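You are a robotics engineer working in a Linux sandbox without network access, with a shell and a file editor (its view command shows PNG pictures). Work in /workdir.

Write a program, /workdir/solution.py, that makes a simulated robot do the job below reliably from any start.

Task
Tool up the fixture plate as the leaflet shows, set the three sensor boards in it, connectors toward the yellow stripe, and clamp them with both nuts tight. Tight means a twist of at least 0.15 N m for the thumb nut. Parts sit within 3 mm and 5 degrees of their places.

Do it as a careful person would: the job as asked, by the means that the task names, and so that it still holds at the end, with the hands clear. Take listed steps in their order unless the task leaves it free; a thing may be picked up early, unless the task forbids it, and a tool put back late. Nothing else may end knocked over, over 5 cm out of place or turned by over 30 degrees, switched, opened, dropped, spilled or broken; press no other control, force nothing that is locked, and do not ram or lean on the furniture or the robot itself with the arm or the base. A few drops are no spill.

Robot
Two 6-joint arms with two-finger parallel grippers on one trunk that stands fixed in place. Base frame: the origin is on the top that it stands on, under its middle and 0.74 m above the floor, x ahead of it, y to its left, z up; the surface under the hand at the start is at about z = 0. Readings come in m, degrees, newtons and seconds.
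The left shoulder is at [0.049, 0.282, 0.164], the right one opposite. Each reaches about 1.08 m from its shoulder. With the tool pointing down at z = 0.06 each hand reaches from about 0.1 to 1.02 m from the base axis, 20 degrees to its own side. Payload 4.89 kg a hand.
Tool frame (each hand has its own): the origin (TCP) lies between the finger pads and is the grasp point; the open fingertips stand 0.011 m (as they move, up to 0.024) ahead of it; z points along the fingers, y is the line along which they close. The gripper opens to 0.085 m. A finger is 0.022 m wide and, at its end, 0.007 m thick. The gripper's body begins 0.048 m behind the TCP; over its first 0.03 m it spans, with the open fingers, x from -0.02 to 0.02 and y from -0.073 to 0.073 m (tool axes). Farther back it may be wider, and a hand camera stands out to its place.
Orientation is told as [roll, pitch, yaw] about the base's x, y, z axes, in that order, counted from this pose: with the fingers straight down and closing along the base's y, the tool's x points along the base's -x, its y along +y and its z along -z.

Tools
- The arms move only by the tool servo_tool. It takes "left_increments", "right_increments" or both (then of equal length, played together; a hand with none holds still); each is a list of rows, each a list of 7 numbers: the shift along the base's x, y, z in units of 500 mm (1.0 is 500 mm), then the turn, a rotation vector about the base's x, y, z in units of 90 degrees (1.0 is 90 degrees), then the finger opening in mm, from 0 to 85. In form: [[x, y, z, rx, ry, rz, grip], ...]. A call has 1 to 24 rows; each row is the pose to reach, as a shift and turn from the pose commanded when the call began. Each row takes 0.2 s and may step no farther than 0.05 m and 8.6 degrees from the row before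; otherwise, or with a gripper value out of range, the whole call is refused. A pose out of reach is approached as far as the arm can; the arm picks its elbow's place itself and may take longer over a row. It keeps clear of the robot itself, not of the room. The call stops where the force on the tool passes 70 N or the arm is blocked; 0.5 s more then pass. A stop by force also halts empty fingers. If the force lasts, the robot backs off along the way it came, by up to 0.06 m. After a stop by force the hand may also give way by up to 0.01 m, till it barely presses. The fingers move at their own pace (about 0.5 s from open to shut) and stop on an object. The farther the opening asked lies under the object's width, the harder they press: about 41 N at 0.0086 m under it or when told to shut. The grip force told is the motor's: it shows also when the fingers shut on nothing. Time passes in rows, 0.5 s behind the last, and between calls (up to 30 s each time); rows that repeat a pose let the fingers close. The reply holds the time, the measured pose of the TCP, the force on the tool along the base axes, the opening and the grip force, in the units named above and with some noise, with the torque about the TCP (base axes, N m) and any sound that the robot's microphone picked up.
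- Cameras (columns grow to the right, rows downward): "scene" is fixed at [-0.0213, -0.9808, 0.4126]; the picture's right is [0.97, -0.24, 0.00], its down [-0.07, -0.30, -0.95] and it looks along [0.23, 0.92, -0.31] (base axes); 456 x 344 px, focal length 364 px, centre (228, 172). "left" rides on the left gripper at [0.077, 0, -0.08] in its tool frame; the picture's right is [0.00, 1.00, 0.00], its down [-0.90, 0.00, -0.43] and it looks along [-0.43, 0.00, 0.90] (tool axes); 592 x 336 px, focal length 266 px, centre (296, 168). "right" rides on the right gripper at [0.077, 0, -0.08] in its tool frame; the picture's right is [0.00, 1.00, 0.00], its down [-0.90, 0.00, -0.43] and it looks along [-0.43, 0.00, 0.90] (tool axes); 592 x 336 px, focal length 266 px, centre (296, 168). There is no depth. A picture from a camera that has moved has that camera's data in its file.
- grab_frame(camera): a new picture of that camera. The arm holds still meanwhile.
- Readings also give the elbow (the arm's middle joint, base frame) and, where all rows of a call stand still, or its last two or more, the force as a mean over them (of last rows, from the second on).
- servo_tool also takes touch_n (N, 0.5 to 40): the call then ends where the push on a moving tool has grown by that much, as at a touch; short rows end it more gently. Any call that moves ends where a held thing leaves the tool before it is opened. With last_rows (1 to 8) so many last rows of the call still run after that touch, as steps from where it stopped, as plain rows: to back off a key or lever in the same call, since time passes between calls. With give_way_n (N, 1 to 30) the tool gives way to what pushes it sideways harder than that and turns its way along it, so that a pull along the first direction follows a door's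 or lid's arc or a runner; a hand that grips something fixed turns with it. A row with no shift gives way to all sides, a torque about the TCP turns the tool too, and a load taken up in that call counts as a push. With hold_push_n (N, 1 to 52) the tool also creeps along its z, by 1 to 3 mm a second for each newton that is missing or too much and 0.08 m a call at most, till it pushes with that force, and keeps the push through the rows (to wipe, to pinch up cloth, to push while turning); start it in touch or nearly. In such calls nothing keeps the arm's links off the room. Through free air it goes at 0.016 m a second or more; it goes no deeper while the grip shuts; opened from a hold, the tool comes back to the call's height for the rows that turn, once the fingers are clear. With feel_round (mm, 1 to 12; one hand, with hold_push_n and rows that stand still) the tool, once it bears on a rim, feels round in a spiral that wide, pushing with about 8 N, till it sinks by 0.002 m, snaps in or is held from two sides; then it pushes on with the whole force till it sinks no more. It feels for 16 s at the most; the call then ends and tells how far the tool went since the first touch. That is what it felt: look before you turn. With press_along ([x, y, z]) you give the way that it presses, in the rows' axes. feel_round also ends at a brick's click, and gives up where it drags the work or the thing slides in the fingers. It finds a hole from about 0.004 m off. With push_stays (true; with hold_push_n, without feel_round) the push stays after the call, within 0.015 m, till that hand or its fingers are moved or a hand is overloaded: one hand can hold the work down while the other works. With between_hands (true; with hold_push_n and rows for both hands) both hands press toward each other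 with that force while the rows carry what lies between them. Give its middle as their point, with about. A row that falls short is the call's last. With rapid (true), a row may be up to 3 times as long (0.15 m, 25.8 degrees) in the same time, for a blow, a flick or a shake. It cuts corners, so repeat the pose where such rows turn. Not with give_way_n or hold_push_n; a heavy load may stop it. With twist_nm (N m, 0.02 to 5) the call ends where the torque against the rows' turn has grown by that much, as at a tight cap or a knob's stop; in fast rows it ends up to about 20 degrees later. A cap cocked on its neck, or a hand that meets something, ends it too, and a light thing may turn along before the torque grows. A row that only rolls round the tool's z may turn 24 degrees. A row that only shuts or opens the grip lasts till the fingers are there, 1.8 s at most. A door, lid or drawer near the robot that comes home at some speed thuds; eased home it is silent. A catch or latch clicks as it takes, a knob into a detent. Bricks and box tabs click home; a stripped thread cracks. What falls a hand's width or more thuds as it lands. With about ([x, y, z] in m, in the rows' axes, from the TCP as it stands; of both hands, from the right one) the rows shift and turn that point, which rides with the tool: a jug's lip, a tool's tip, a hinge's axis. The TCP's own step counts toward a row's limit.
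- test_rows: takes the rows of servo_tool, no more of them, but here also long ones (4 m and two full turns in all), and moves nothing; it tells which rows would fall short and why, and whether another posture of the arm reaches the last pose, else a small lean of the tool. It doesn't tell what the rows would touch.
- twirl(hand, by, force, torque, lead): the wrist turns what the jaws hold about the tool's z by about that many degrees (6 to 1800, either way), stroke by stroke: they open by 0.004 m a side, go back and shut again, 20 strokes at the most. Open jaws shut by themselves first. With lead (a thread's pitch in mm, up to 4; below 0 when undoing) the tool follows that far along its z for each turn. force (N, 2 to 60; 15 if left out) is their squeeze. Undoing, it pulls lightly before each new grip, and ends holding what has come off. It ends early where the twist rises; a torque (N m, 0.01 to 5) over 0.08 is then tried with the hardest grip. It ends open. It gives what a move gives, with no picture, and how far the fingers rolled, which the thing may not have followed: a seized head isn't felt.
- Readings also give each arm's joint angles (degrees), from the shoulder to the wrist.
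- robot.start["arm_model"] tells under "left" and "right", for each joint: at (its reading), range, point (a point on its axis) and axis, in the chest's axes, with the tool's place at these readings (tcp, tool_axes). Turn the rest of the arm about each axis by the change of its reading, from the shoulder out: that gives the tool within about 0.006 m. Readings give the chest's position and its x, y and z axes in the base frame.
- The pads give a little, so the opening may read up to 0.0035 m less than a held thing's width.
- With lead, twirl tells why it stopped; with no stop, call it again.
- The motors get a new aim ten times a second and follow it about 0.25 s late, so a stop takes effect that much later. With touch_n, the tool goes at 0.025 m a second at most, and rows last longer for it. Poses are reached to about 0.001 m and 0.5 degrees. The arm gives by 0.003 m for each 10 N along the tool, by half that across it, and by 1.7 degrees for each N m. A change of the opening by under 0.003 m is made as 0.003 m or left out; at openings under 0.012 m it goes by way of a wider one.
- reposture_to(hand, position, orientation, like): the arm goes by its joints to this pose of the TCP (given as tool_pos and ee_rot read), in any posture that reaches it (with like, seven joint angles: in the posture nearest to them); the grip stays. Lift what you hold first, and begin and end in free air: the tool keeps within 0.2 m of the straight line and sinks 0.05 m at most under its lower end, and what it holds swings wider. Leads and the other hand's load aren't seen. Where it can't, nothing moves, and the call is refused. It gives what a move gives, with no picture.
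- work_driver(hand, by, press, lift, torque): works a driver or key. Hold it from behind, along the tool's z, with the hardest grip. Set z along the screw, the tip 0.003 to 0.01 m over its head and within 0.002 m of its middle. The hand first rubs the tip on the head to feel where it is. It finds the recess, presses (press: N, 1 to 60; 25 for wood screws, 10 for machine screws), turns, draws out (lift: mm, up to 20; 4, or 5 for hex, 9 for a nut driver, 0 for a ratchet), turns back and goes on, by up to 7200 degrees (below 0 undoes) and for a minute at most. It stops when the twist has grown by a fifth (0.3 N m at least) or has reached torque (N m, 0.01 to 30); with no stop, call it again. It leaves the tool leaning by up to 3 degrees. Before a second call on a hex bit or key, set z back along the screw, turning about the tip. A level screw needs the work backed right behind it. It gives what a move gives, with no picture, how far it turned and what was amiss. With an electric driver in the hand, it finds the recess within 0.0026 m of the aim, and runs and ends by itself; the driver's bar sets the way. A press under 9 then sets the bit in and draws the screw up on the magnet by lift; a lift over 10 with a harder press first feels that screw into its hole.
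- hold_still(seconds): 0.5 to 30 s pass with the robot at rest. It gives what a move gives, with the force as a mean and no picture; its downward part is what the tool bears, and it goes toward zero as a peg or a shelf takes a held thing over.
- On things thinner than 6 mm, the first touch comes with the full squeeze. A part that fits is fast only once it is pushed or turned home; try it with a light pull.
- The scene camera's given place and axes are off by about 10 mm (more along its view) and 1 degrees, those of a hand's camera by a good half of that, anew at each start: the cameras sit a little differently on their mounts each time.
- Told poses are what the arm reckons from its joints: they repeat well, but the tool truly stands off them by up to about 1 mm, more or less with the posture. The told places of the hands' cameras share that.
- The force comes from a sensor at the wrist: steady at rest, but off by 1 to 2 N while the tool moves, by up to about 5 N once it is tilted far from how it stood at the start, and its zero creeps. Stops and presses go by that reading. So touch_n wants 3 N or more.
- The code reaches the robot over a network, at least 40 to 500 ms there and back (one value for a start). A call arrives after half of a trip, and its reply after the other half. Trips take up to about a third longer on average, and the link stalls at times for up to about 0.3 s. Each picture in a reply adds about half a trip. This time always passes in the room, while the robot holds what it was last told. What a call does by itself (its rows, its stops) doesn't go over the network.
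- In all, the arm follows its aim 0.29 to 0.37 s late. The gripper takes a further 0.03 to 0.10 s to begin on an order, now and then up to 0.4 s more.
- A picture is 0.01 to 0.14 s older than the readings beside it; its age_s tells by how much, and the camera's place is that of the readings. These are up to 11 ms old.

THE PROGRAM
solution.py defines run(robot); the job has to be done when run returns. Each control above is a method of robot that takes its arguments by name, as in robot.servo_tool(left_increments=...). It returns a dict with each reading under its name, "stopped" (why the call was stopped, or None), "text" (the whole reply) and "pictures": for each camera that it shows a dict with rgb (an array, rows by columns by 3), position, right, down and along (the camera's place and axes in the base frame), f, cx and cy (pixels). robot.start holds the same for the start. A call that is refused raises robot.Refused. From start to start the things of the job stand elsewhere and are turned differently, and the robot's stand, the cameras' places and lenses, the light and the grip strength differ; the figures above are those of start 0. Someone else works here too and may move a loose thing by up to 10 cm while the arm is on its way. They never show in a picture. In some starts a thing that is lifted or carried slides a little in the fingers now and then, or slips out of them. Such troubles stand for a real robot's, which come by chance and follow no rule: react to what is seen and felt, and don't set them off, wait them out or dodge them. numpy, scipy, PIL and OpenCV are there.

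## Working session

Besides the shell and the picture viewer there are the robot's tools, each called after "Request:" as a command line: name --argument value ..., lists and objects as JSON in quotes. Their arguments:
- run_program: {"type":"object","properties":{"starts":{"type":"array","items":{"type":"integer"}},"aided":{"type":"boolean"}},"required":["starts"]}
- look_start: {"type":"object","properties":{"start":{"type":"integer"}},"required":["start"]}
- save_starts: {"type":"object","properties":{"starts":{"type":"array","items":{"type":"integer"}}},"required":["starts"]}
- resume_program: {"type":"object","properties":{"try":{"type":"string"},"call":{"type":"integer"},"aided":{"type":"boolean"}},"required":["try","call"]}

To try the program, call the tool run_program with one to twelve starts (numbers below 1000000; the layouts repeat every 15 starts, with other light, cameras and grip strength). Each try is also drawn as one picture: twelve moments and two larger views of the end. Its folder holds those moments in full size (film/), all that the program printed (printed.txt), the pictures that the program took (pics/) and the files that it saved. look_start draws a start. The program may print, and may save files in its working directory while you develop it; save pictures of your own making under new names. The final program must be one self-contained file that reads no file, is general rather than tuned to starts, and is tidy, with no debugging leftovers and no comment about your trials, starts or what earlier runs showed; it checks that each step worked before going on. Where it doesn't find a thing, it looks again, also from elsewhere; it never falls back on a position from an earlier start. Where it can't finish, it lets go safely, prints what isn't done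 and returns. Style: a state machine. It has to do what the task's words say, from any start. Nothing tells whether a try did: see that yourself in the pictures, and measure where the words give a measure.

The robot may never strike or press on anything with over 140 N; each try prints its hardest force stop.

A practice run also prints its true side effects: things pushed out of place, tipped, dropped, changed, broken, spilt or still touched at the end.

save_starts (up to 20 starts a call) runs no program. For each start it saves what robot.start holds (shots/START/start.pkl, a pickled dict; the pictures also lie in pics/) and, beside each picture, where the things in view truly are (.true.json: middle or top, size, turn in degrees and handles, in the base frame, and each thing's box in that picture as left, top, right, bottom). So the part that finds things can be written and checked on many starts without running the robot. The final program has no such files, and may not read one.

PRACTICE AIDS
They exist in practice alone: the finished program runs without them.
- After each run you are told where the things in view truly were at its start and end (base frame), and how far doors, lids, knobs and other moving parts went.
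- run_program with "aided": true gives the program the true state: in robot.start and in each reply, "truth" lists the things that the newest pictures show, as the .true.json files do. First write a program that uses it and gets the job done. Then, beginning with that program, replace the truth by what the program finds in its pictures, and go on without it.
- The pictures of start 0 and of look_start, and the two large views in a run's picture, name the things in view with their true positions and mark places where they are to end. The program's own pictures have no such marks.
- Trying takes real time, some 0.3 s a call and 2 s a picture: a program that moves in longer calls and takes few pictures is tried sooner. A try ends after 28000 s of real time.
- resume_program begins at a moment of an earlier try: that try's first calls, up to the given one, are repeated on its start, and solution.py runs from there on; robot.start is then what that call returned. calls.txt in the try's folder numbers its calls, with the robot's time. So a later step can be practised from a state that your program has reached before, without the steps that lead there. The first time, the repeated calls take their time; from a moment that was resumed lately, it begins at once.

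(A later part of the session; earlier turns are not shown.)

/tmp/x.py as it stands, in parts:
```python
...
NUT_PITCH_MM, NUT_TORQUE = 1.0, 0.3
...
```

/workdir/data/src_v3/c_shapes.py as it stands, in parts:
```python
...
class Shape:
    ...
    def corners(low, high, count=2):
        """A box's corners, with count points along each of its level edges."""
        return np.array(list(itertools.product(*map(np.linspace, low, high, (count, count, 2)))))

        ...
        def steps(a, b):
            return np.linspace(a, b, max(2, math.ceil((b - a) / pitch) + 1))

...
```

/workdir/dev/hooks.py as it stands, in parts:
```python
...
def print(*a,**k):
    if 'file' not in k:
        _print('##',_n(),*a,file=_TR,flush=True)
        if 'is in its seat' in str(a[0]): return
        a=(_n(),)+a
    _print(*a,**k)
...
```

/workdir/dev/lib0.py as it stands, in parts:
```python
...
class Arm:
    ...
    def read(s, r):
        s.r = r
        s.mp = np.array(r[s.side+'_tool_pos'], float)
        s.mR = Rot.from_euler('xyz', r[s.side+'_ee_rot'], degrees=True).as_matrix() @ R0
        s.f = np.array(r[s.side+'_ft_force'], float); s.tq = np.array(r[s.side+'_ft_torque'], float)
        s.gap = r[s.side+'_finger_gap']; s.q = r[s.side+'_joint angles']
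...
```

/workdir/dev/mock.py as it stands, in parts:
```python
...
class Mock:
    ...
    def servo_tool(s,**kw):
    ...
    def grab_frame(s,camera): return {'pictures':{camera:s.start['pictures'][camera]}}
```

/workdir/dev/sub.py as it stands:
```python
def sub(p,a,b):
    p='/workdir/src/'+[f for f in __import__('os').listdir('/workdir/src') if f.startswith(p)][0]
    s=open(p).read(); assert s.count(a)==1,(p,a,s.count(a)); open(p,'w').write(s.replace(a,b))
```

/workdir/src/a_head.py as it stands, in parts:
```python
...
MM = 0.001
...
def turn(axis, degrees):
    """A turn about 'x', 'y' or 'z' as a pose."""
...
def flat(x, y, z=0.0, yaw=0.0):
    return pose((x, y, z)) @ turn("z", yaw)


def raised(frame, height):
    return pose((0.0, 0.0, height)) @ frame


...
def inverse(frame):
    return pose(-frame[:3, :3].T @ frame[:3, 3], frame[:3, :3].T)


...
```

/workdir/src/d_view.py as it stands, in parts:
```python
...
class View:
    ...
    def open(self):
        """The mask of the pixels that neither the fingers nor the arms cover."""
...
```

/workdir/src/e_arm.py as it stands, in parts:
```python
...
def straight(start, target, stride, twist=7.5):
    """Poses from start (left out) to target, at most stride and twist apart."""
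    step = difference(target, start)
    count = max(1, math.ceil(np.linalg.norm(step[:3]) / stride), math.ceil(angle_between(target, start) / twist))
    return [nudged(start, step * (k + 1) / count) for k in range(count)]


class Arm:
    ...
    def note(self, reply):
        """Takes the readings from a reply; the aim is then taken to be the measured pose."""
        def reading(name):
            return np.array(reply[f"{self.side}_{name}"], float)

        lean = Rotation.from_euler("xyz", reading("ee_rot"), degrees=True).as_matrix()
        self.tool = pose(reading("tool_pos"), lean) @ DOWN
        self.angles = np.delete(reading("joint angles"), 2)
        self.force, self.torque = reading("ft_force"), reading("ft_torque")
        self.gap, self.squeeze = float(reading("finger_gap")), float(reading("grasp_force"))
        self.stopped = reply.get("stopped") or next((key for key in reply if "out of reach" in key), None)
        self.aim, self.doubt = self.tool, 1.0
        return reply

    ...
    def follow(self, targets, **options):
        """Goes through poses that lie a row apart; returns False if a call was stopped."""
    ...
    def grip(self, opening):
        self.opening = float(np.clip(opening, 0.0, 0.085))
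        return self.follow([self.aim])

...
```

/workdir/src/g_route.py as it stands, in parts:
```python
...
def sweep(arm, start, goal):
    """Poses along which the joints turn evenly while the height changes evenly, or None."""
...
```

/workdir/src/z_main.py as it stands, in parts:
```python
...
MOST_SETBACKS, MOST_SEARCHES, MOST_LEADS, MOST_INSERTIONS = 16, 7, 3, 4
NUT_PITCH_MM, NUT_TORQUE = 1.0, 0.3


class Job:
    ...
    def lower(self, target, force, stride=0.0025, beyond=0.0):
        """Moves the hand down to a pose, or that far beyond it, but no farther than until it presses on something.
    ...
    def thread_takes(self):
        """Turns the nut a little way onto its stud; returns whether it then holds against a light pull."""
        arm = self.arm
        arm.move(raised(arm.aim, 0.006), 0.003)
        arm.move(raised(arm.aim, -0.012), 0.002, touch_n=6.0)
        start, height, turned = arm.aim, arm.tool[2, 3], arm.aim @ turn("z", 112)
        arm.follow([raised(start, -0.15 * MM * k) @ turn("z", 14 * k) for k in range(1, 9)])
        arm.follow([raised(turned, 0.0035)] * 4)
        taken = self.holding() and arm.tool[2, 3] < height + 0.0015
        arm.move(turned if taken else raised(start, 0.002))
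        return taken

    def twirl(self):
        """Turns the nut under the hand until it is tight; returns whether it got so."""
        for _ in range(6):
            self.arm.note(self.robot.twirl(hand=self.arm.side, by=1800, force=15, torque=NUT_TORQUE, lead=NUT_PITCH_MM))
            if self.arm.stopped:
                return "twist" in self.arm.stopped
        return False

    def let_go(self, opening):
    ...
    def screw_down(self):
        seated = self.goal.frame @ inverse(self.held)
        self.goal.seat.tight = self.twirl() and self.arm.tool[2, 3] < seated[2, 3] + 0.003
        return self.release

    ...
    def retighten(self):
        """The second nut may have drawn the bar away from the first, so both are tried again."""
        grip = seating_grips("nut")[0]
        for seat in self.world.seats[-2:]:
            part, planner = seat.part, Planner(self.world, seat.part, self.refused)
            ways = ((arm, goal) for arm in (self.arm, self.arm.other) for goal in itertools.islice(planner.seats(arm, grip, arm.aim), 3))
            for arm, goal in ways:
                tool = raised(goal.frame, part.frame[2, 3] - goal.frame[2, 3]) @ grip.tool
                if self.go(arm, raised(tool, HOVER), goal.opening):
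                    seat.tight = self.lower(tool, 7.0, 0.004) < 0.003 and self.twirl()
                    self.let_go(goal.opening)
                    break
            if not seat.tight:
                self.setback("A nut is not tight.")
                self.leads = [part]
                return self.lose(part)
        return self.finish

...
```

```bash
cd /workdir; head -20 runs/040_start5/printed.txt | cut -c1-120; cat src/c_shapes.py | sed -n '/^def finger_shape/,/^def [a-e,g-z]/p'; sed -n 60,135p src/i_world.py
```

```text
start 0.1063 -146.4 gap 0.0389 F [0.1, -0.2, 0.7] T -0.01 []  {'fingers rolled': 900.0, 'strokes': 6}
back 0.1064 21.8 gap 0.0389 F [-0.2, -0.4, 0.8] T 0.01 [(0.084, -92.0)]  {}
shut 0.1066 21.7 gap 0.0256 F [-0.6, 1.6, 0.9] T 0.0 [(0.084, -92.0)]  {}
roll 0.1066 12.0 gap 0.0256 F [-0.4, -0.9, 0.8] T 0.0 [(0.084, -102.0)]  {}
roll 0.1065 1.8 gap 0.0256 F [-0.2, -0.3, 0.4] T 0.02 [(0.084, -112.0)]  {}
roll 0.1065 -8.2 gap 0.0256 F [-0.6, -0.8, -0.1] T 0.01 [(0.084, -122.0)]  {}
roll 0.1065 -18.0 gap 0.0256 F [-0.5, -0.8, 0.8] T -0.02 [(0.084, -132.0)]  {}
roll 0.1063 -27.9 gap 0.0256 F [-0.8, -0.7, 1.0] T 0.01 [(0.084, -142.0)]  {}
roll 0.1063 -38.0 gap 0.0256 F [0.4, -0.8, 0.1] T 0.02 [(0.084, -152.0)]  {}
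roll 0.1063 -48.0 gap 0.0256 F [0.8, 0.9, 0.9] T 0.02 [(0.083, -161.0)]  {}
roll 0.1062 -58.3 gap 0.0256 F [3.1, 2.7, 0.5] T 0.0 [(0.083, -172.0)]  {}
roll 0.1062 -68.2 gap 0.0256 F [3.1, 2.2, 0.5] T 0.02 [(0.083, 179.0)]  {}
roll 0.1062 -78.2 gap 0.0256 F [3.3, 2.1, 0.1] T 0.03 [(0.083, 169.0)]  {}
roll 0.1061 -88.1 gap 0.0256 F [3.6, 1.7, 1.3] T 0.01 [(0.083, 159.0)]  {}
roll 0.1061 -98.0 gap 0.0256 F [2.8, 1.9, 0.5] T 0.02 [(0.083, 150.0)]  {}
open 0.1061 -98.0 gap 0.0379 F [0.3, -0.1, 0.7] T 0.0 [(0.083, 150.0)]  {}
back 0.1064 22.0 gap 0.0379 F [-0.2, -1.0, 0.3] T 0.0 [(0.083, 150.0)]  {}
shut 0.1065 21.9 gap 0.0256 F [0.1, -1.3, 0.7] T -0.01 [(0.083, 150.0)]  {}
roll 0.1065 11.8 gap 0.0256 F [-0.1, -0.6, 0.4] T 0.02 [(0.083, 140.0)]  {}
roll 0.1065 1.9 gap 0.0256 F [-0.2, -0.2, 0.3] T 0.02 [(0.083, 130.0)]  {}
def finger_shape(millimetres):
    """Both fingers and their links at an opening, in the tool's axes."""
    shape, half, tip = Shape(), millimetres * MM / 2, fingertip(millimetres * MM)
    for width, y0, y1, z0, z1 in ((0.011, 0.0, 0.0075, tip - 0.038, tip),
                                  (0.008, 0.005, 0.014, tip - 0.038, tip - 0.018),
                                  (0.0135, 0.004, 0.022, tip - 0.045, tip - 0.032),
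                                  (0.0135, 0.004, 0.031, -0.050, tip - 0.040),
                                  (0.0195, 0.001, 0.014, -0.050, tip - 0.038)):
        shape.box(-width, width, half + y0, half + y1, z0, z1)
        shape.box(-width, width, -half - y1, -half - y0, z0, z1)
    reach = 0.058 + 0.015 * millimetres / 85
    shape.box(-0.020, 0.020, -reach, reach, -0.085, -0.048)
    return shape


def palm_shape():
    x, y, _ = apply(lean, SHAPES[kind].middle)
    return pose((-x, -y, -apply(lean, SHAPES[kind].skin(0.002))[:, 2].min())) @ lean


def twins(kind, frame):
    """The poses in which a part looks as it does in this one."""
    if kind in ROUND and abs(frame[2, 2]) > 0.87:
        return [frame @ turn("z", yaw) for yaw in range(0, 360, 15)]
    other_way = {"bar": [turn("z", 180)], "sleeve": [END_OVER_END]}.get(kind, [])
    return [frame] + [frame @ change for change in other_way]


def plain_twin(kind, frame):
    """Of the poses in which a part looks the same, the one that has its own z and x axes highest."""
    if kind == "sleeve" and frame[2, 2] < 0:
        frame = frame @ END_OVER_END
    if kind in ROUND:
        return frame @ turn("z", math.degrees(math.atan2(frame[2, 1], frame[2, 0])))
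    return frame @ turn("z", 180) if kind == "bar" and frame[2, 0] < 0 else frame


Grip = collections.namedtuple("Grip", "tool width cost")

# Where the fingertips go on an upright part, the hand's yaws, the width and a cost.
SEATING_HOLDS = {
    "pin": [((0, 0, 0.0115), (0,), 0.014, 0)],
    "block": [((0, 0, 0.003), (0, 180), 0.060, 0)] + [((0, y, 0.003), (90, 270), 0.026, 5 + abs(y) / MM) for y in (0, -0.012, 0.012)],
    "board": [((0.019, 0, 0.004), (0, 180), 0.032, 0)],
    "sleeve": [((0, 0, 0.004), (0,), 0.018, 0)],
    "bar": [((0, 0.034, 0.004), (90, 270), 0.022, 0)],
    "nut": [((0, 0, 0.009), (0,), 0.0252, 0)]}

# The middle between two faces that can be pinched, the axis along which they lie apart, the width and a cost.
FACES = {
    "pin": [((0, 0, 0.017), "y", 0.014, 0), ((0, 0, 0.005), "y", 0.0072, 20)],
    "block": [((0, 0, 0.0105), "y", 0.060, 0), ((-0.004, 0, 0.0105), "z", 0.021, 20)]
    + [((0, y, 0.007), "x", 0.026, abs(y) / MM) for y in (0, -0.018, 0.018)],
    "board": [((0.025, 0, 0.007), "y", 0.032, 0), ((0.025, 0, 0.007), "x", 0.011, 10)]
    + [((-0.022, -0.011, 0.006), axis, 0.008, 40) for axis in "xy"]
    + [((x, 0, BOARD_THICKNESS / 2), "y", 0.050, 20) for x in (0.024, 0.0, -0.024)],
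    "sleeve": [((0, 0, 0.0095), "y", 0.018, 0), ((0, 0, 0.0095), "z", 0.019, 20)],
    "bar": [((0, y, 0.009), "x", 0.022, abs(y) / MM) for y in (0, -0.03, 0.03, -0.06, 0.06)]
    + [((0, y, 0.009), "z", 0.012, 40) for y in (-0.041, 0.041)],
    "nut": [((0, 0, 0.014), "y", 0.0252, 0), ((0, 0, 0.010), "z", 0.020, 20)]}
CLOSING = {"x": turn("z", 90), "y": pose(), "z": turn("x", 90)}
MOST_LEAN, PLAY, WIDE = 61.0, 0.005, 0.085


def seating_grips(kind):
    """The grips from straight above with which a part can be put into its seat."""
    return [Grip(hand_pose(np.add(tips, (0, 0, fingertip(width))), yaw), width, cost)
            for tips, yaws, width, cost in SEATING_HOLDS[kind] for yaw in yaws]


@functools.lru_cache(maxsize=None)
def moving_grips(kind, before, after):
    """The grips with which a part can be taken from one stance and set down in another."""
    shape, asides, grips = SHAPES[kind], np.linspace(-0.010, 0.010, 9 if kind in ROUND else 5), []
    pad = np.array([(x, 0.0, -z) for x in np.arange(-0.010, 0.011, 0.002) for z in np.arange(0.001, 0.03, 0.002)])
    for middle, axis, width, cost in FACES[kind]:
        fingers, tip = finger_shape(round(width / MM) + 6).skin(0.008), fingertip(width)
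        for flip, pitch, aside in itertools.product((0, 180), range(-180, 180, 15), asides):
            centred = pose(middle) @ CLOSING[axis] @ hand_pose((0, 0, 0), flip, pitch)
            leans = [lean_of(stance(kind, upward) @ centred) for upward in (before, after)]
            if max(leans) > MOST_LEAN:
                continue
            for bite in np.arange(0.008, -0.009, -0.002):
                tool = centred @ pose((aside, 0.0, bite - tip))
                points = apply(tool, fingers) + tool[:3, 2] * (tip - fingertip(width + 0.006))
                if (all(apply(stance(kind, upward), points)[:, 2].min() > 0.002 for upward in (before, after))
                        and not shape.contains(points, 0.0015).any()):
                    touching = [shape.contains(apply(tool, pad + (0, side * (width / 2 - 0.0012), tip))) for side in (-1, 1)]
                    on_axis = np.abs(apply(tool, pad + (0, 0, tip)) - middle).max(axis=1).min() < 0.003
                    area = min(map(np.sum, touching))
                    if area >= 6 and on_axis:
                        grips.append(Grip(tool, width, cost + 0.6 * max(leans) + 200 / area + abs(aside) / MM))
```

```bash
cd /workdir
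cat > dev/exp_tight.py <<'E'
def run(robot):
    r=robot.start
    S='right'
    def nut(r): return [x['yaw'] for x in r.get('truth',[]) if 'nut' in x['name'] and x['centre'][2]>0.07]
    def show(tag,r): print(tag,r[S+'_tool_pos'][2],r[S+'_ee_rot'][2],'gap',r[S+'_finger_gap'],r[S+'_grasp_force'],'F',r[S+'_ft_force'],'T',r[S+'_ft_torque'][2],nut(r),(r.get('stopped') or '')[:40]); return r
    def roll(deg,g,n=1,hold=0,dz=0,**o):
        rows=[[0,0,dz*(k+1)/n/500,0,0,-deg*(k+1)/n/90,g] for k in range(n)]
        return robot.servo_tool(**{S+'_increments':rows+[rows[-1]]*hold},**o)
    robot.grab_frame(camera=S)
    r=roll(-(r[S+'_joint angles'][6]+20),38,20)
    for k in range(2):
        roll(0,0); roll(110,0,15,dz=-0.3); roll(0,38); r=roll(-110,38,15)
    show('seated',r)
    for z in (0.1064,0.1035,0.1005,0.0975,0.1064):
        r=roll(0,38,4,dz=(z-r[S+'_tool_pos'][2])*1000)
        show('shut',roll(0,0))
        T=[];N=[]
        for k in range(24):
            r=roll(3,0,1); T.append(int(round(100*r[S+'_ft_torque'][2]))); N+=[int(x) for x in nut(r)]
        print(' T',*T); print(' N',*N)
        roll(0,38); r=roll(-72,38,10)
E
cat src/a_head.py dev/exp_tight.py > solution.py; python3 -m py_compile solution.py
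```

```text
(no output)
```

Request:
resume_program --try "037_start5" --call 993 --aided true

```text
start 5: the program ran to its end; ended at 3190 s after 150 calls; force stops 0; side effects: none; picture: runs/041_start5/film.png
truly, at the start (base frame, m): support pin middle [0.495, -0.463, 0.012], turned -11.0 degrees; stop block middle [0.456, 0.164, 0.011], turned 1.0 degrees; support pin middle [0.449, -0.442, 0.012], turned 38.0 degrees; stop block middle [0.447, -0.055, 0.011], turned -103.0 degrees; stop block middle [0.353, 0.194, 0.011], turned 158.0 degrees; sensor board middle [0.435, 0.062, 0.006], turned 48.0 degrees; support pin middle [0.351, -0.595, 0.012], turned 141.0 degrees; stop block middle [0.489, 0.275, 0.011], turned -29.0 degrees; stop block middle [0.383, 0.271, 0.011], turned 83.0 degrees; hold-down bar middle [0.349, -0.361, 0.008], turned -12.0 degrees; thumb nut middle [0.353, -0.518, 0.01], turned 142.0 degrees; leaflet middle [0.625, -0.129, 0.133], turned -91.0 degrees; black antistatic tote middle [0.61, 0.29, 0.028], turned -90.0 degrees
truly, at the end (base frame, m): stop block middle [0.352, -0.222, 0.053], turned 90.0 degrees; stop block middle [0.352, -0.14, 0.053], turned 90.0 degrees; sensor board middle [0.305, -0.14, 0.062], turned -90.0 degrees; stop block middle [0.258, -0.14, 0.053], turned -90.0 degrees; stop block middle [0.258, -0.058, 0.053], turned -90.0 degrees; sensor board middle [0.306, -0.059, 0.062], turned -90.0 degrees; stop block middle [0.258, -0.222, 0.053], turned -90.0 degrees; stop block middle [0.352, -0.058, 0.053], turned 90.0 degrees; sensor board middle [0.304, -0.222, 0.062], turned -90.0 degrees; hold-down bar middle [0.305, -0.14, 0.066], turned 90.0 degrees; spacer sleeve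 middle [0.305, -0.277, 0.052], turned -22.0 degrees; thumb nut middle [0.305, -0.277, 0.083], turned 11.0 degrees; pin holder middle [0.255, -0.485, 0.008], turned -90.0 degrees; leaflet middle [0.625, -0.129, 0.133], turned -91.0 degrees; price list book middle [0.61, -0.56, 0.008], turned -84.0 degrees
seated 0.1058 22.0 gap 0.0384 0.0 F [0.2, -0.3, 0.1] T 0.0 [47.0] 
shut 0.107 22.0 gap 0.026 21.5 F [-1.4, 2.0, 1.0] T 0.02 [47.0] 
 T 1 7 12 9 11 12 12 10 7 6 3 3 12 13 16 16 26 15 14 15 10 7 8 2
 N 44 41 38 35 32 29 29 29 29 28 28 28 28 27 24 22 20 20 20 19 19 19 19 19
shut 0.1043 22.0 gap 0.026 21.8 F [0.4, -0.1, 1.2] T -0.02 [19.0] 
 T 10 11 7 5 3 16 22 21 19 18 14 11 6 6 -1 10 19 27 22 19 16 11 3 7
 N 19 19 19 19 19 19 19 18 17 17 17 17 17 17 17 17 17 17 16 16 16 16 16 16
shut 0.1012 21.9 gap 0.0256 21.7 F [-1.2, 0.1, 4.2] T -0.01 [16.0] 
 T 15 11 8 8 -1 9 18 26 22 14 16 14 9 4 3 7 13 23 30 19 17 12 12 9
 N 16 16 16 16 16 16 16 16 15 15 15 15 15 15 15 15 15 15 14 14 14 14 14 14
shut 0.0972 21.8 gap 0.0256 22.3 F [0.7, -1.5, 1.7] T 0.06 [14.0] 
 T 16 16 12 12 -2 -1 9 17 28 20 14 16 12 3 3 3 6 16 24 18 19 8 11 9
 N 14 14 14 14 14 14 14 14 13 13 13 13 13 13 13 13 13 13 13 12 12 12 12 12
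shut 0.1067 21.9 gap 0.0256 21.5 F [-1.6, -0.1, 2.2] T 0.03 [12.0] 
 T 17 16 13 6 5 3 -4 9 17 21 19 14 11 9 8 5 0 7 15 22 21 18 14 9
 N 12 12 12 12 12 12 12 12 12 12 11 11 11 11 11 11 11 11 11 11 11 11 11 11
```

```bash
cd /workdir; cat runs/041*/printed.txt
```

```text
seated 0.1058 22.0 gap 0.0384 0.0 F [0.2, -0.3, 0.1] T 0.0 [47.0] 
shut 0.107 22.0 gap 0.026 21.5 F [-1.4, 2.0, 1.0] T 0.02 [47.0] 
 T 1 7 12 9 11 12 12 10 7 6 3 3 12 13 16 16 26 15 14 15 10 7 8 2
 N 44 41 38 35 32 29 29 29 29 28 28 28 28 27 24 22 20 20 20 19 19 19 19 19
shut 0.1043 22.0 gap 0.026 21.8 F [0.4, -0.1, 1.2] T -0.02 [19.0] 
 T 10 11 7 5 3 16 22 21 19 18 14 11 6 6 -1 10 19 27 22 19 16 11 3 7
 N 19 19 19 19 19 19 19 18 17 17 17 17 17 17 17 17 17 17 16 16 16 16 16 16
shut 0.1012 21.9 gap 0.0256 21.7 F [-1.2, 0.1, 4.2] T -0.01 [16.0] 
 T 15 11 8 8 -1 9 18 26 22 14 16 14 9 4 3 7 13 23 30 19 17 12 12 9
 N 16 16 16 16 16 16 16 16 15 15 15 15 15 15 15 15 15 15 14 14 14 14 14 14
shut 0.0972 21.8 gap 0.0256 22.3 F [0.7, -1.5, 1.7] T 0.06 [14.0] 
 T 16 16 12 12 -2 -1 9 17 28 20 14 16 12 3 3 3 6 16 24 18 19 8 11 9
 N 14 14 14 14 14 14 14 14 13 13 13 13 13 13 13 13 13 13 13 12 12 12 12 12
shut 0.1067 21.9 gap 0.0256 21.5 F [-1.6, -0.1, 2.2] T 0.03 [12.0] 
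 T 17 16 13 6 5 3 -4 9 17 21 19 14 11 9 8 5 0 7 15 22 21 18 14 9
 N 12 12 12 12 12 12 12 12 12 12 11 11 11 11 11 11 11 11 11 11 11 11 11 11
```

```bash
cd /workdir; cp -r src data/src_v4
cat dev/sub.py; python3 - <<'E'
exec(open('/workdir/dev/sub.py').read())
sub('z','''NUT_PITCH_MM, NUT_TORQUE = 1.0, 0.3
''','''NUT_PITCH_MM, NUT_STROKE = 1.0, 112.0
# Twists of a nut in N m: where running it down ends, the least that counts as tight, and the most that it is given.
SNUG, TIGHT, FIRM = 0.12, 0.18, 0.35
''')
sub('z','''    def twirl(self):
        """Turns the nut under the hand until it is tight; returns whether it got so."""
        for _ in range(6):
            self.arm.note(self.robot.twirl(hand=self.arm.side, by=1800, force=15, torque=NUT_TORQUE, lead=NUT_PITCH_MM))
            if self.arm.stopped:
                return "twist" in self.arm.stopped
        return False
''','''    def tighten(self, seated):
        """Screws the nut in the fingers down till the hand is at seated; returns whether it is tight there."""
        arm = self.arm
        for _ in range(8):
            arm.note(self.robot.twirl(hand=arm.side, by=1800, force=25, torque=SNUG, lead=NUT_PITCH_MM))
            height = arm.tool[2, 3] - seated[2, 3]
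            if height < (0.004 if arm.stopped else -0.002) and self.holds_twist(seated):
                return True
        return False

    def holds_twist(self, seated):
        """Turns the nut on in small steps with the hardest grip; returns whether it is felt to be tight.

        Weak fingers slip over the corners of its head, and pass on their greatest twist at each flat.
        """
        arm, opening = self.arm, self.arm.gap
        arm.opening = opening
        arm.follow(sweep(arm, arm.aim, seated) or [])
        slack, twists = arm.twist, [0.0, 0.0]
        arm.grip(0.0)
        for step in straight(arm.aim, arm.aim @ turn("z", NUT_STROKE), MM, twist=3.0):
            if twists[-1] < FIRM and arm.follow([step]):
                twists.append(arm.twist - slack)
        arm.grip(opening)
        return twists[-1] >= FIRM or max(map(min, twists, twists[1:])) >= TIGHT
''')
sub('z','''        seated = self.goal.frame @ inverse(self.held)
        self.goal.seat.tight = self.twirl() and self.arm.tool[2, 3] < seated[2, 3] + 0.003
''','''        self.goal.seat.tight = self.tighten(self.goal.frame @ self.pick.grip.tool)
''')
sub('z','''self.lower(tool, 7.0, 0.004) < 0.003 and self.twirl()''','''self.lower(tool, 7.0, 0.004) < 0.003 and self.tighten(goal.frame @ grip.tool)''')
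sub('z','''arm.aim @ turn("z", 112)
        arm.follow([raised(start, -0.15 * MM * k) @ turn("z", 14 * k) for k in range(1, 9)])''','''arm.aim @ turn("z", NUT_STROKE)
        arm.follow([raised(start, -0.15 * MM * k) @ turn("z", NUT_STROKE * k / 8) for k in range(1, 9)])''')
sub('e','''        self.force, self.torque = reading("ft_force"), reading("ft_torque")
        self.gap, self.squeeze = float(reading("finger_gap")), float(reading("grasp_force"))
''','''        self.gap, self.twist = float(reading("finger_gap")), reading("ft_torque")[2]
''')
E
cat src/j_plan.py
```

```text
def sub(p,a,b):
    p='/workdir/src/'+[f for f in __import__('os').listdir('/workdir/src') if f.startswith(p)][0]
    s=open(p).read(); assert s.count(a)==1,(p,a,s.count(a)); open(p,'w').write(s.replace(a,b))


# --------------------------------------------------------------------------------------
# Choosing a hand, a grip and a goal
# --------------------------------------------------------------------------------------

HOVER, STAND_OFF = 0.05, 0.11
# The play of each open finger, the room that it keeps to other things, and a cost.
CLEARANCES = ((PLAY, 0.006, 0), (0.004, 0.004, 15), (0.003, 0.002, 40))

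# By how much the closing fingers may have to swivel a round part that lies on its side.
SKEWS = (0, -8, 8, -16, 16, -24, 24)
# Where the hands may meet: x, height, yaw and lean.
MEETINGS = ((0.36, 0.45, 0.54), (0.17, 0.24, 0.31), (-30, 0, 30), (-60, -30, 0, 30, 60))

Pick = collections.namedtuple("Pick", "arm part frame grip opening way_out cost")
# A goal is a seat, a meeting with the other hand (which has the partner grip), or else a place on the table.
Goal = collections.namedtuple("Goal", "frame seat opening cost partner", defaults=[None])


def clearances(tools, width, relief):
    """For each pose of the hand: the widest opening that is clear, or 0, and its cost."""
    tools = np.asarray(tools)
    openings, costs, left = np.zeros(len(tools)), np.zeros(len(tools)), np.arange(len(tools))
    for play, margin, cost in reversed(CLEARANCES):
        if len(left):
            left = left[hand_clears(tools[left], width + 2 * play, relief, margin, 0.001)]
            openings[left], costs[left] = width + 2 * play, cost
    return openings, costs


def tightness(arm, tools, relief):
    """A cost that grows as the arm comes near the robot's own bulk, or None if it comes too near."""
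    room = room_for(arm, tools, relief, other_at_rest=True).min()
    return None if room < LEAST_ROOM else 1.5 * max(0.0, AMPLE_ROOM - room) / MM


def cheapest_first(options, surcharge):
    """Yields options by their cost, with a surcharge that is worked out only as far as needed."""
    queue = [(option.cost, number, False, option) for number, option in enumerate(options)]
    heapq.heapify(queue)
    while queue:
        cost, number, final, option = heapq.heappop(queue)
        if final:
            yield option._replace(cost=cost)
        elif (more := surcharge(option)) is not None:
            heapq.heappush(queue, (cost + more, number, True, option))


class Planner:
    """Plans the moving of one part. Poses that the robot has turned down are not planned again."""

    def __init__(self, world, part, refused):
        self.world, self.part, self.refused = world, part, refused
        self.relief = world.relief(part)

    def allowed(self, arm, tool):
        return not any(arm is other and distance(tool, bad) < 0.012 and angle_between(tool, bad) < 10 for other, bad in self.refused)

    def ways_out(self):
        """Level shifts that free the part from under what overhangs it, the best first; none is needed mostly."""
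        world, points, ways = self.world, apply(self.part.frame, self.part.shape.skin(0.004)), []
        if points[:, 2].min() > 0.022 or world.cover(points) < -0.0015:
            return [np.zeros(3)]
        loose = Relief(np.where(footprint([(PLATE, world.plate)], 0.003), np.float32(0), self.relief.heights))
        for yaw in range(0, 360, 15):
            shifts = np.arange(0.003, 0.12, 0.003)[:, None] * turn("z", yaw)[:3, 0]
            covers = world.cover(points + shifts[:, None])
            last = np.argmax(covers < -0.004)
            if covers[last] < -0.004 and covers[:last + 1].max() < world.cover(points) + MM:
                clear = loose.clears(points + shifts[:last + 1, None] + 0.002 * UP, 0.002, 0.0).all()
                ways.append((last + 100 * (not clear), shifts[last]))
        return [way for _, way in sorted(ways, key=lambda pair: pair[0])]

    def picks(self, arms, grips):
        """Yields the ways to pick the part up, the best first."""
        part, ways, options = self.part, self.ways_out(), []
        skin = apply(inverse(self.world.plate) @ part.frame, part.shape.skin(0.02))
        rolls = part.kind in ROUND and part.upward[0] != 0
        for width, skew in itertools.product({grip.width for grip in grips}, SKEWS if rolls else (0,)):
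            frames = twins(part.kind, nudged(part.frame @ pose(part.shape.middle), spread(0.0, 0.0, skew)) @ pose(-part.shape.middle))
            pairs = [(frame, grip) for frame in frames for grip in grips if grip.width == width]
            openings, costs = clearances([frame @ grip.tool for frame, grip in pairs], width, self.relief)
            options += [Pick(arm, part, frame, grip, opening, None, cost + grip.cost + 12 * rank + 4 * abs(skew))
                        for (frame, grip), opening, cost in zip(pairs, openings, costs) if opening
                        for rank, arm in enumerate(arms)]

        def way_out(pick):
            tool = pick.frame @ pick.grip.tool
            paths = ((way, straight(tool, pose(way) @ tool, 0.006) + straight(pose(way) @ tool, pose(way + 0.03 * part.up) @ tool, 0.01))
                     for way in ways)
            return next((way for way, path in paths if hand_clears(path, pick.grip.width, self.relief, 0.002, 0.001).all()), None)

        def surcharge(pick):
            arm, tool = pick.arm, pick.frame @ pick.grip.tool
            hover = backed(tool, HOVER)
            tight = tightness(arm, [tool, hover], self.relief) if self.allowed(arm, tool) else None
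            way_in = straight(tool, hover, 0.0125)
            if tight is None or not hand_clears(way_in, pick.opening, self.relief, 0.002, 0.001).all() or way_out(pick) is None:
                return None
            hidden = PLATE.hides(apply(inverse(self.world.plate), (hover @ arm.mount)[:3, 3]), skin).mean()
            return tight + 80 * hidden + 0.04 * abs(arm.kinematics.joints(tool)[5] - arm.angles[5])

        return (pick._replace(way_out=way_out(pick)) for pick in cheapest_first(options, surcharge))

    def _goals(self, arm, grip, places, start):
        """The feasible ones of (pose, seat, cost) triples as goals, the best first."""
        openings, costs = clearances([frame @ grip.tool for frame, _, _ in places], grip.width, self.relief) if places else ((), ())
        options = [Goal(frame, seat, opening, cost + more) for (frame, seat, cost), opening, more in zip(places, openings, costs) if opening]
        wrist = arm.kinematics.joints(start)

        def surcharge(goal):
            tool = goal.frame @ grip.tool
            tools = [tool, raised(tool, HOVER), backed(tool, HOVER)]
            if goal.seat is not None and goal.seat.kind == "nut":
                tools += [tool @ turn("z", roll) for roll in range(-130, 131, 20)]
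                if any(q is None or abs(q[5]) > 35 for q in [arm.kinematics.joints(tool)]):
                    return None
            tight = tightness(arm, tools, self.relief) if self.allowed(arm, tool) else None
            if tight is None or (goal.seat is not None and tight > 45):
                return None
            return tight + (0.0 if wrist is None else 0.04 * abs(arm.kinematics.joints(tool)[5] - wrist[5]))

        return cheapest_first(options, surcharge)

    def seats(self, arm, grip, start):
        """Yields the seats that the arm can fill with that grip, the best first; for a seated part, its own."""
        seats = [self.part.seat] if self.part.seat else self.world.open_seats(self.part.kind)
        places = [(frame, seat, 2.0 * rank + 0.05 * distance(frame, start) / MM) for rank, seat in enumerate(seats)
                  for frame in twins(seat.kind, self.world.plate @ seat.place)]
        return self._goals(arm, grip, places, start)

    @functools.lru_cache(maxsize=8)
    def bare_places(self, upward):
        """Poses on the bare table, with room all round and in reach of both hands, and their costs."""
        lying = stance(self.part.kind, upward)
        outline = apply(lying, self.part.shape.skin(0.008))[:, :2]
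        room = cv2.distanceTransform((self.relief.heights == 0).astype(np.uint8), cv2.DIST_L2, 3) * CELL
        tall = cv2.distanceTransform((self.relief.heights < 0.07).astype(np.uint8), cv2.DIST_L2, 3) * CELL
        spots = np.array(list(itertools.product(np.arange(0.10, 0.56, 0.01), np.arange(-0.45, 0.451, 0.01))))
        from_bases = np.hypot(spots[:, 0] - 0.06, 0.42 - np.abs(spots[:, 1]))
        far = np.hypot(spots[:, 0] - 0.06, 0.42 + np.abs(spots[:, 1]))
        costs = (np.maximum(0.0, 0.33 - from_bases) + np.maximum(0.0, far - 0.80) + np.maximum(0.0, 0.12 - tall[cells_of(spots)])
                 + 0.02 * np.linalg.norm(spots - self.part.middle[:2], axis=1)) / MM
        costs[np.linalg.norm(spots - self.part.middle[:2], axis=1) < 0.03] += 100
        places = []
        for yaw in range(0, 360, 15):
            least = room[cells_of(spots[:, None] + outline @ turn("z", yaw)[:2, :2].T)].min(axis=1)
            total = np.where(least > 0.012, costs + 2 * np.maximum(0.0, 0.04 - least) / MM, np.inf)
            for _ in range(4):
                best = total.argmin()
                if np.isfinite(total[best]):
                    places.append((flat(*spots[best], 0.0, yaw) @ lying, None, total[best]))
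                    total[np.linalg.norm(spots - spots[best], axis=1) < 0.12] = np.inf
        return places

    def places_aside(self, arm, grip, start, upward):
        """Yields the places on the table where the arm can set the part down, the best first."""
        return self._goals(arm, grip, self.bare_places(upward), start)

    def meetings(self, arm, grip, start):
        """Yields poses in the air where the other hand can take the part over, with both hands aslant."""
        skin = self.part.shape.skin(0.008)
        for partner in itertools.islice(partner_grips(self.part.kind, grip), 6):
            if next(self.places_aside(arm.other, partner, arm.other.rest, UPRIGHT), None) is None:
                continue
            ours, theirs = grip.tool[:3], partner.tool[:3]
            y, z = arm.sign * unit(theirs[:, 2] - ours[:, 2]), -unit(theirs[:, 2] + ours[:, 2])
            between = pose((ours[:, 3] + theirs[:, 3]) / 2, np.column_stack([np.cross(y, z), y, z]))
            places = [(flat(x, 0.0, height, yaw) @ turn("y", lean) @ inverse(between), None,
                       partner.cost + 200 * height + 0.2 * (abs(yaw) + abs(lean)))
                      for x, height, yaw, lean in itertools.product(*MEETINGS)]
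            places = [place for place in places if self.relief.clears(apply(place[0], skin), 0.04, 0.06)]
            for goal in self._goals(arm, grip, places, start):
                tools = [backed(goal.frame @ partner.tool, length) for length in (0.0, STAND_OFF / 2, STAND_OFF)]
                ways_off = tools + [backed(goal.frame @ grip.tool, length) for length in (0.0, STAND_OFF)]
                if (hand_clears(ways_off, WIDE, self.relief, 0.03).all() and room_for(arm, ways_off[3:], self.relief, True).all()
                        and tightness(arm.other, tools, self.relief) == 0):
                    yield goal._replace(partner=partner)

    def _first(self, picks, goals_for):
        """The cheapest pair among the first picks that have a goal, or None."""
        pairs, barren = [], set()
        for pick in picks:
            if (pick.arm, id(pick.grip)) not in barren:
                goal = next(goals_for(pick.arm, pick.grip, pick.frame @ pick.grip.tool), None)
                if goal is None:
                    barren.add((pick.arm, id(pick.grip)))
                else:
                    pairs.append((pick.cost + goal.cost, pick, goal))
            if len(pairs) >= 6 or len(barren) > 40 or (pairs and pick.cost > min(pair[0] for pair in pairs)):
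                break
        return min(pairs, key=lambda pair: pair[0], default=None)

    def to_seat(self, arms):
        """A plan (cost, pick, goal) that takes the part straight to a seat, or None."""
        if self.part.upward != UPRIGHT or self.part.kind != self.world.open_seats()[0].kind:
            return None
        return self._first(self.picks(arms, seating_grips(self.part.kind)), self.seats)

    def laid_down(self, arms, after):
        """A plan that sets the part on the table in a stance; if it can, at a place from where it can be righted."""
        kind, goals_for = self.part.kind, functools.partial(self.places_aside, upward=after)
        plan = self._first(self.picks(arms, moving_grips(kind, self.part.upward, after)), goals_for)
        if plan is None or after == UPRIGHT:
            return plan
        cost, pick, plain = plan
        goals = itertools.islice(goals_for(pick.arm, pick.grip, pick.frame @ pick.grip.tool), 30)
        handy = (goal for goal in goals if Planner(self.world, Part(kind, goal.frame), self.refused).righted(arms))
        return cost, pick, next(handy, plain)

    def righted(self, arms):
        """A plan that sets the part down upright, if need be by way of the other hand.

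        A round part is too small for two hands; if it is upside down, it is first laid on its side.
        """
        kind, before = self.part.kind, self.part.upward
        plan = self.laid_down(arms, UPRIGHT)
        if plan is not None or before == UPRIGHT:
            return plan
        if kind not in ROUND:
            return self._first(self.picks(arms, moving_grips(kind, before, before)), self.meetings)
        return self.laid_down(arms, ON_BACK) if before == INVERTED else None

    def aside(self, arms):
        """A plan that brings the part to where it is easy to take: righted, or else as it lies."""
        return self.righted(arms) or self.laid_down(arms, self.part.upward)
```

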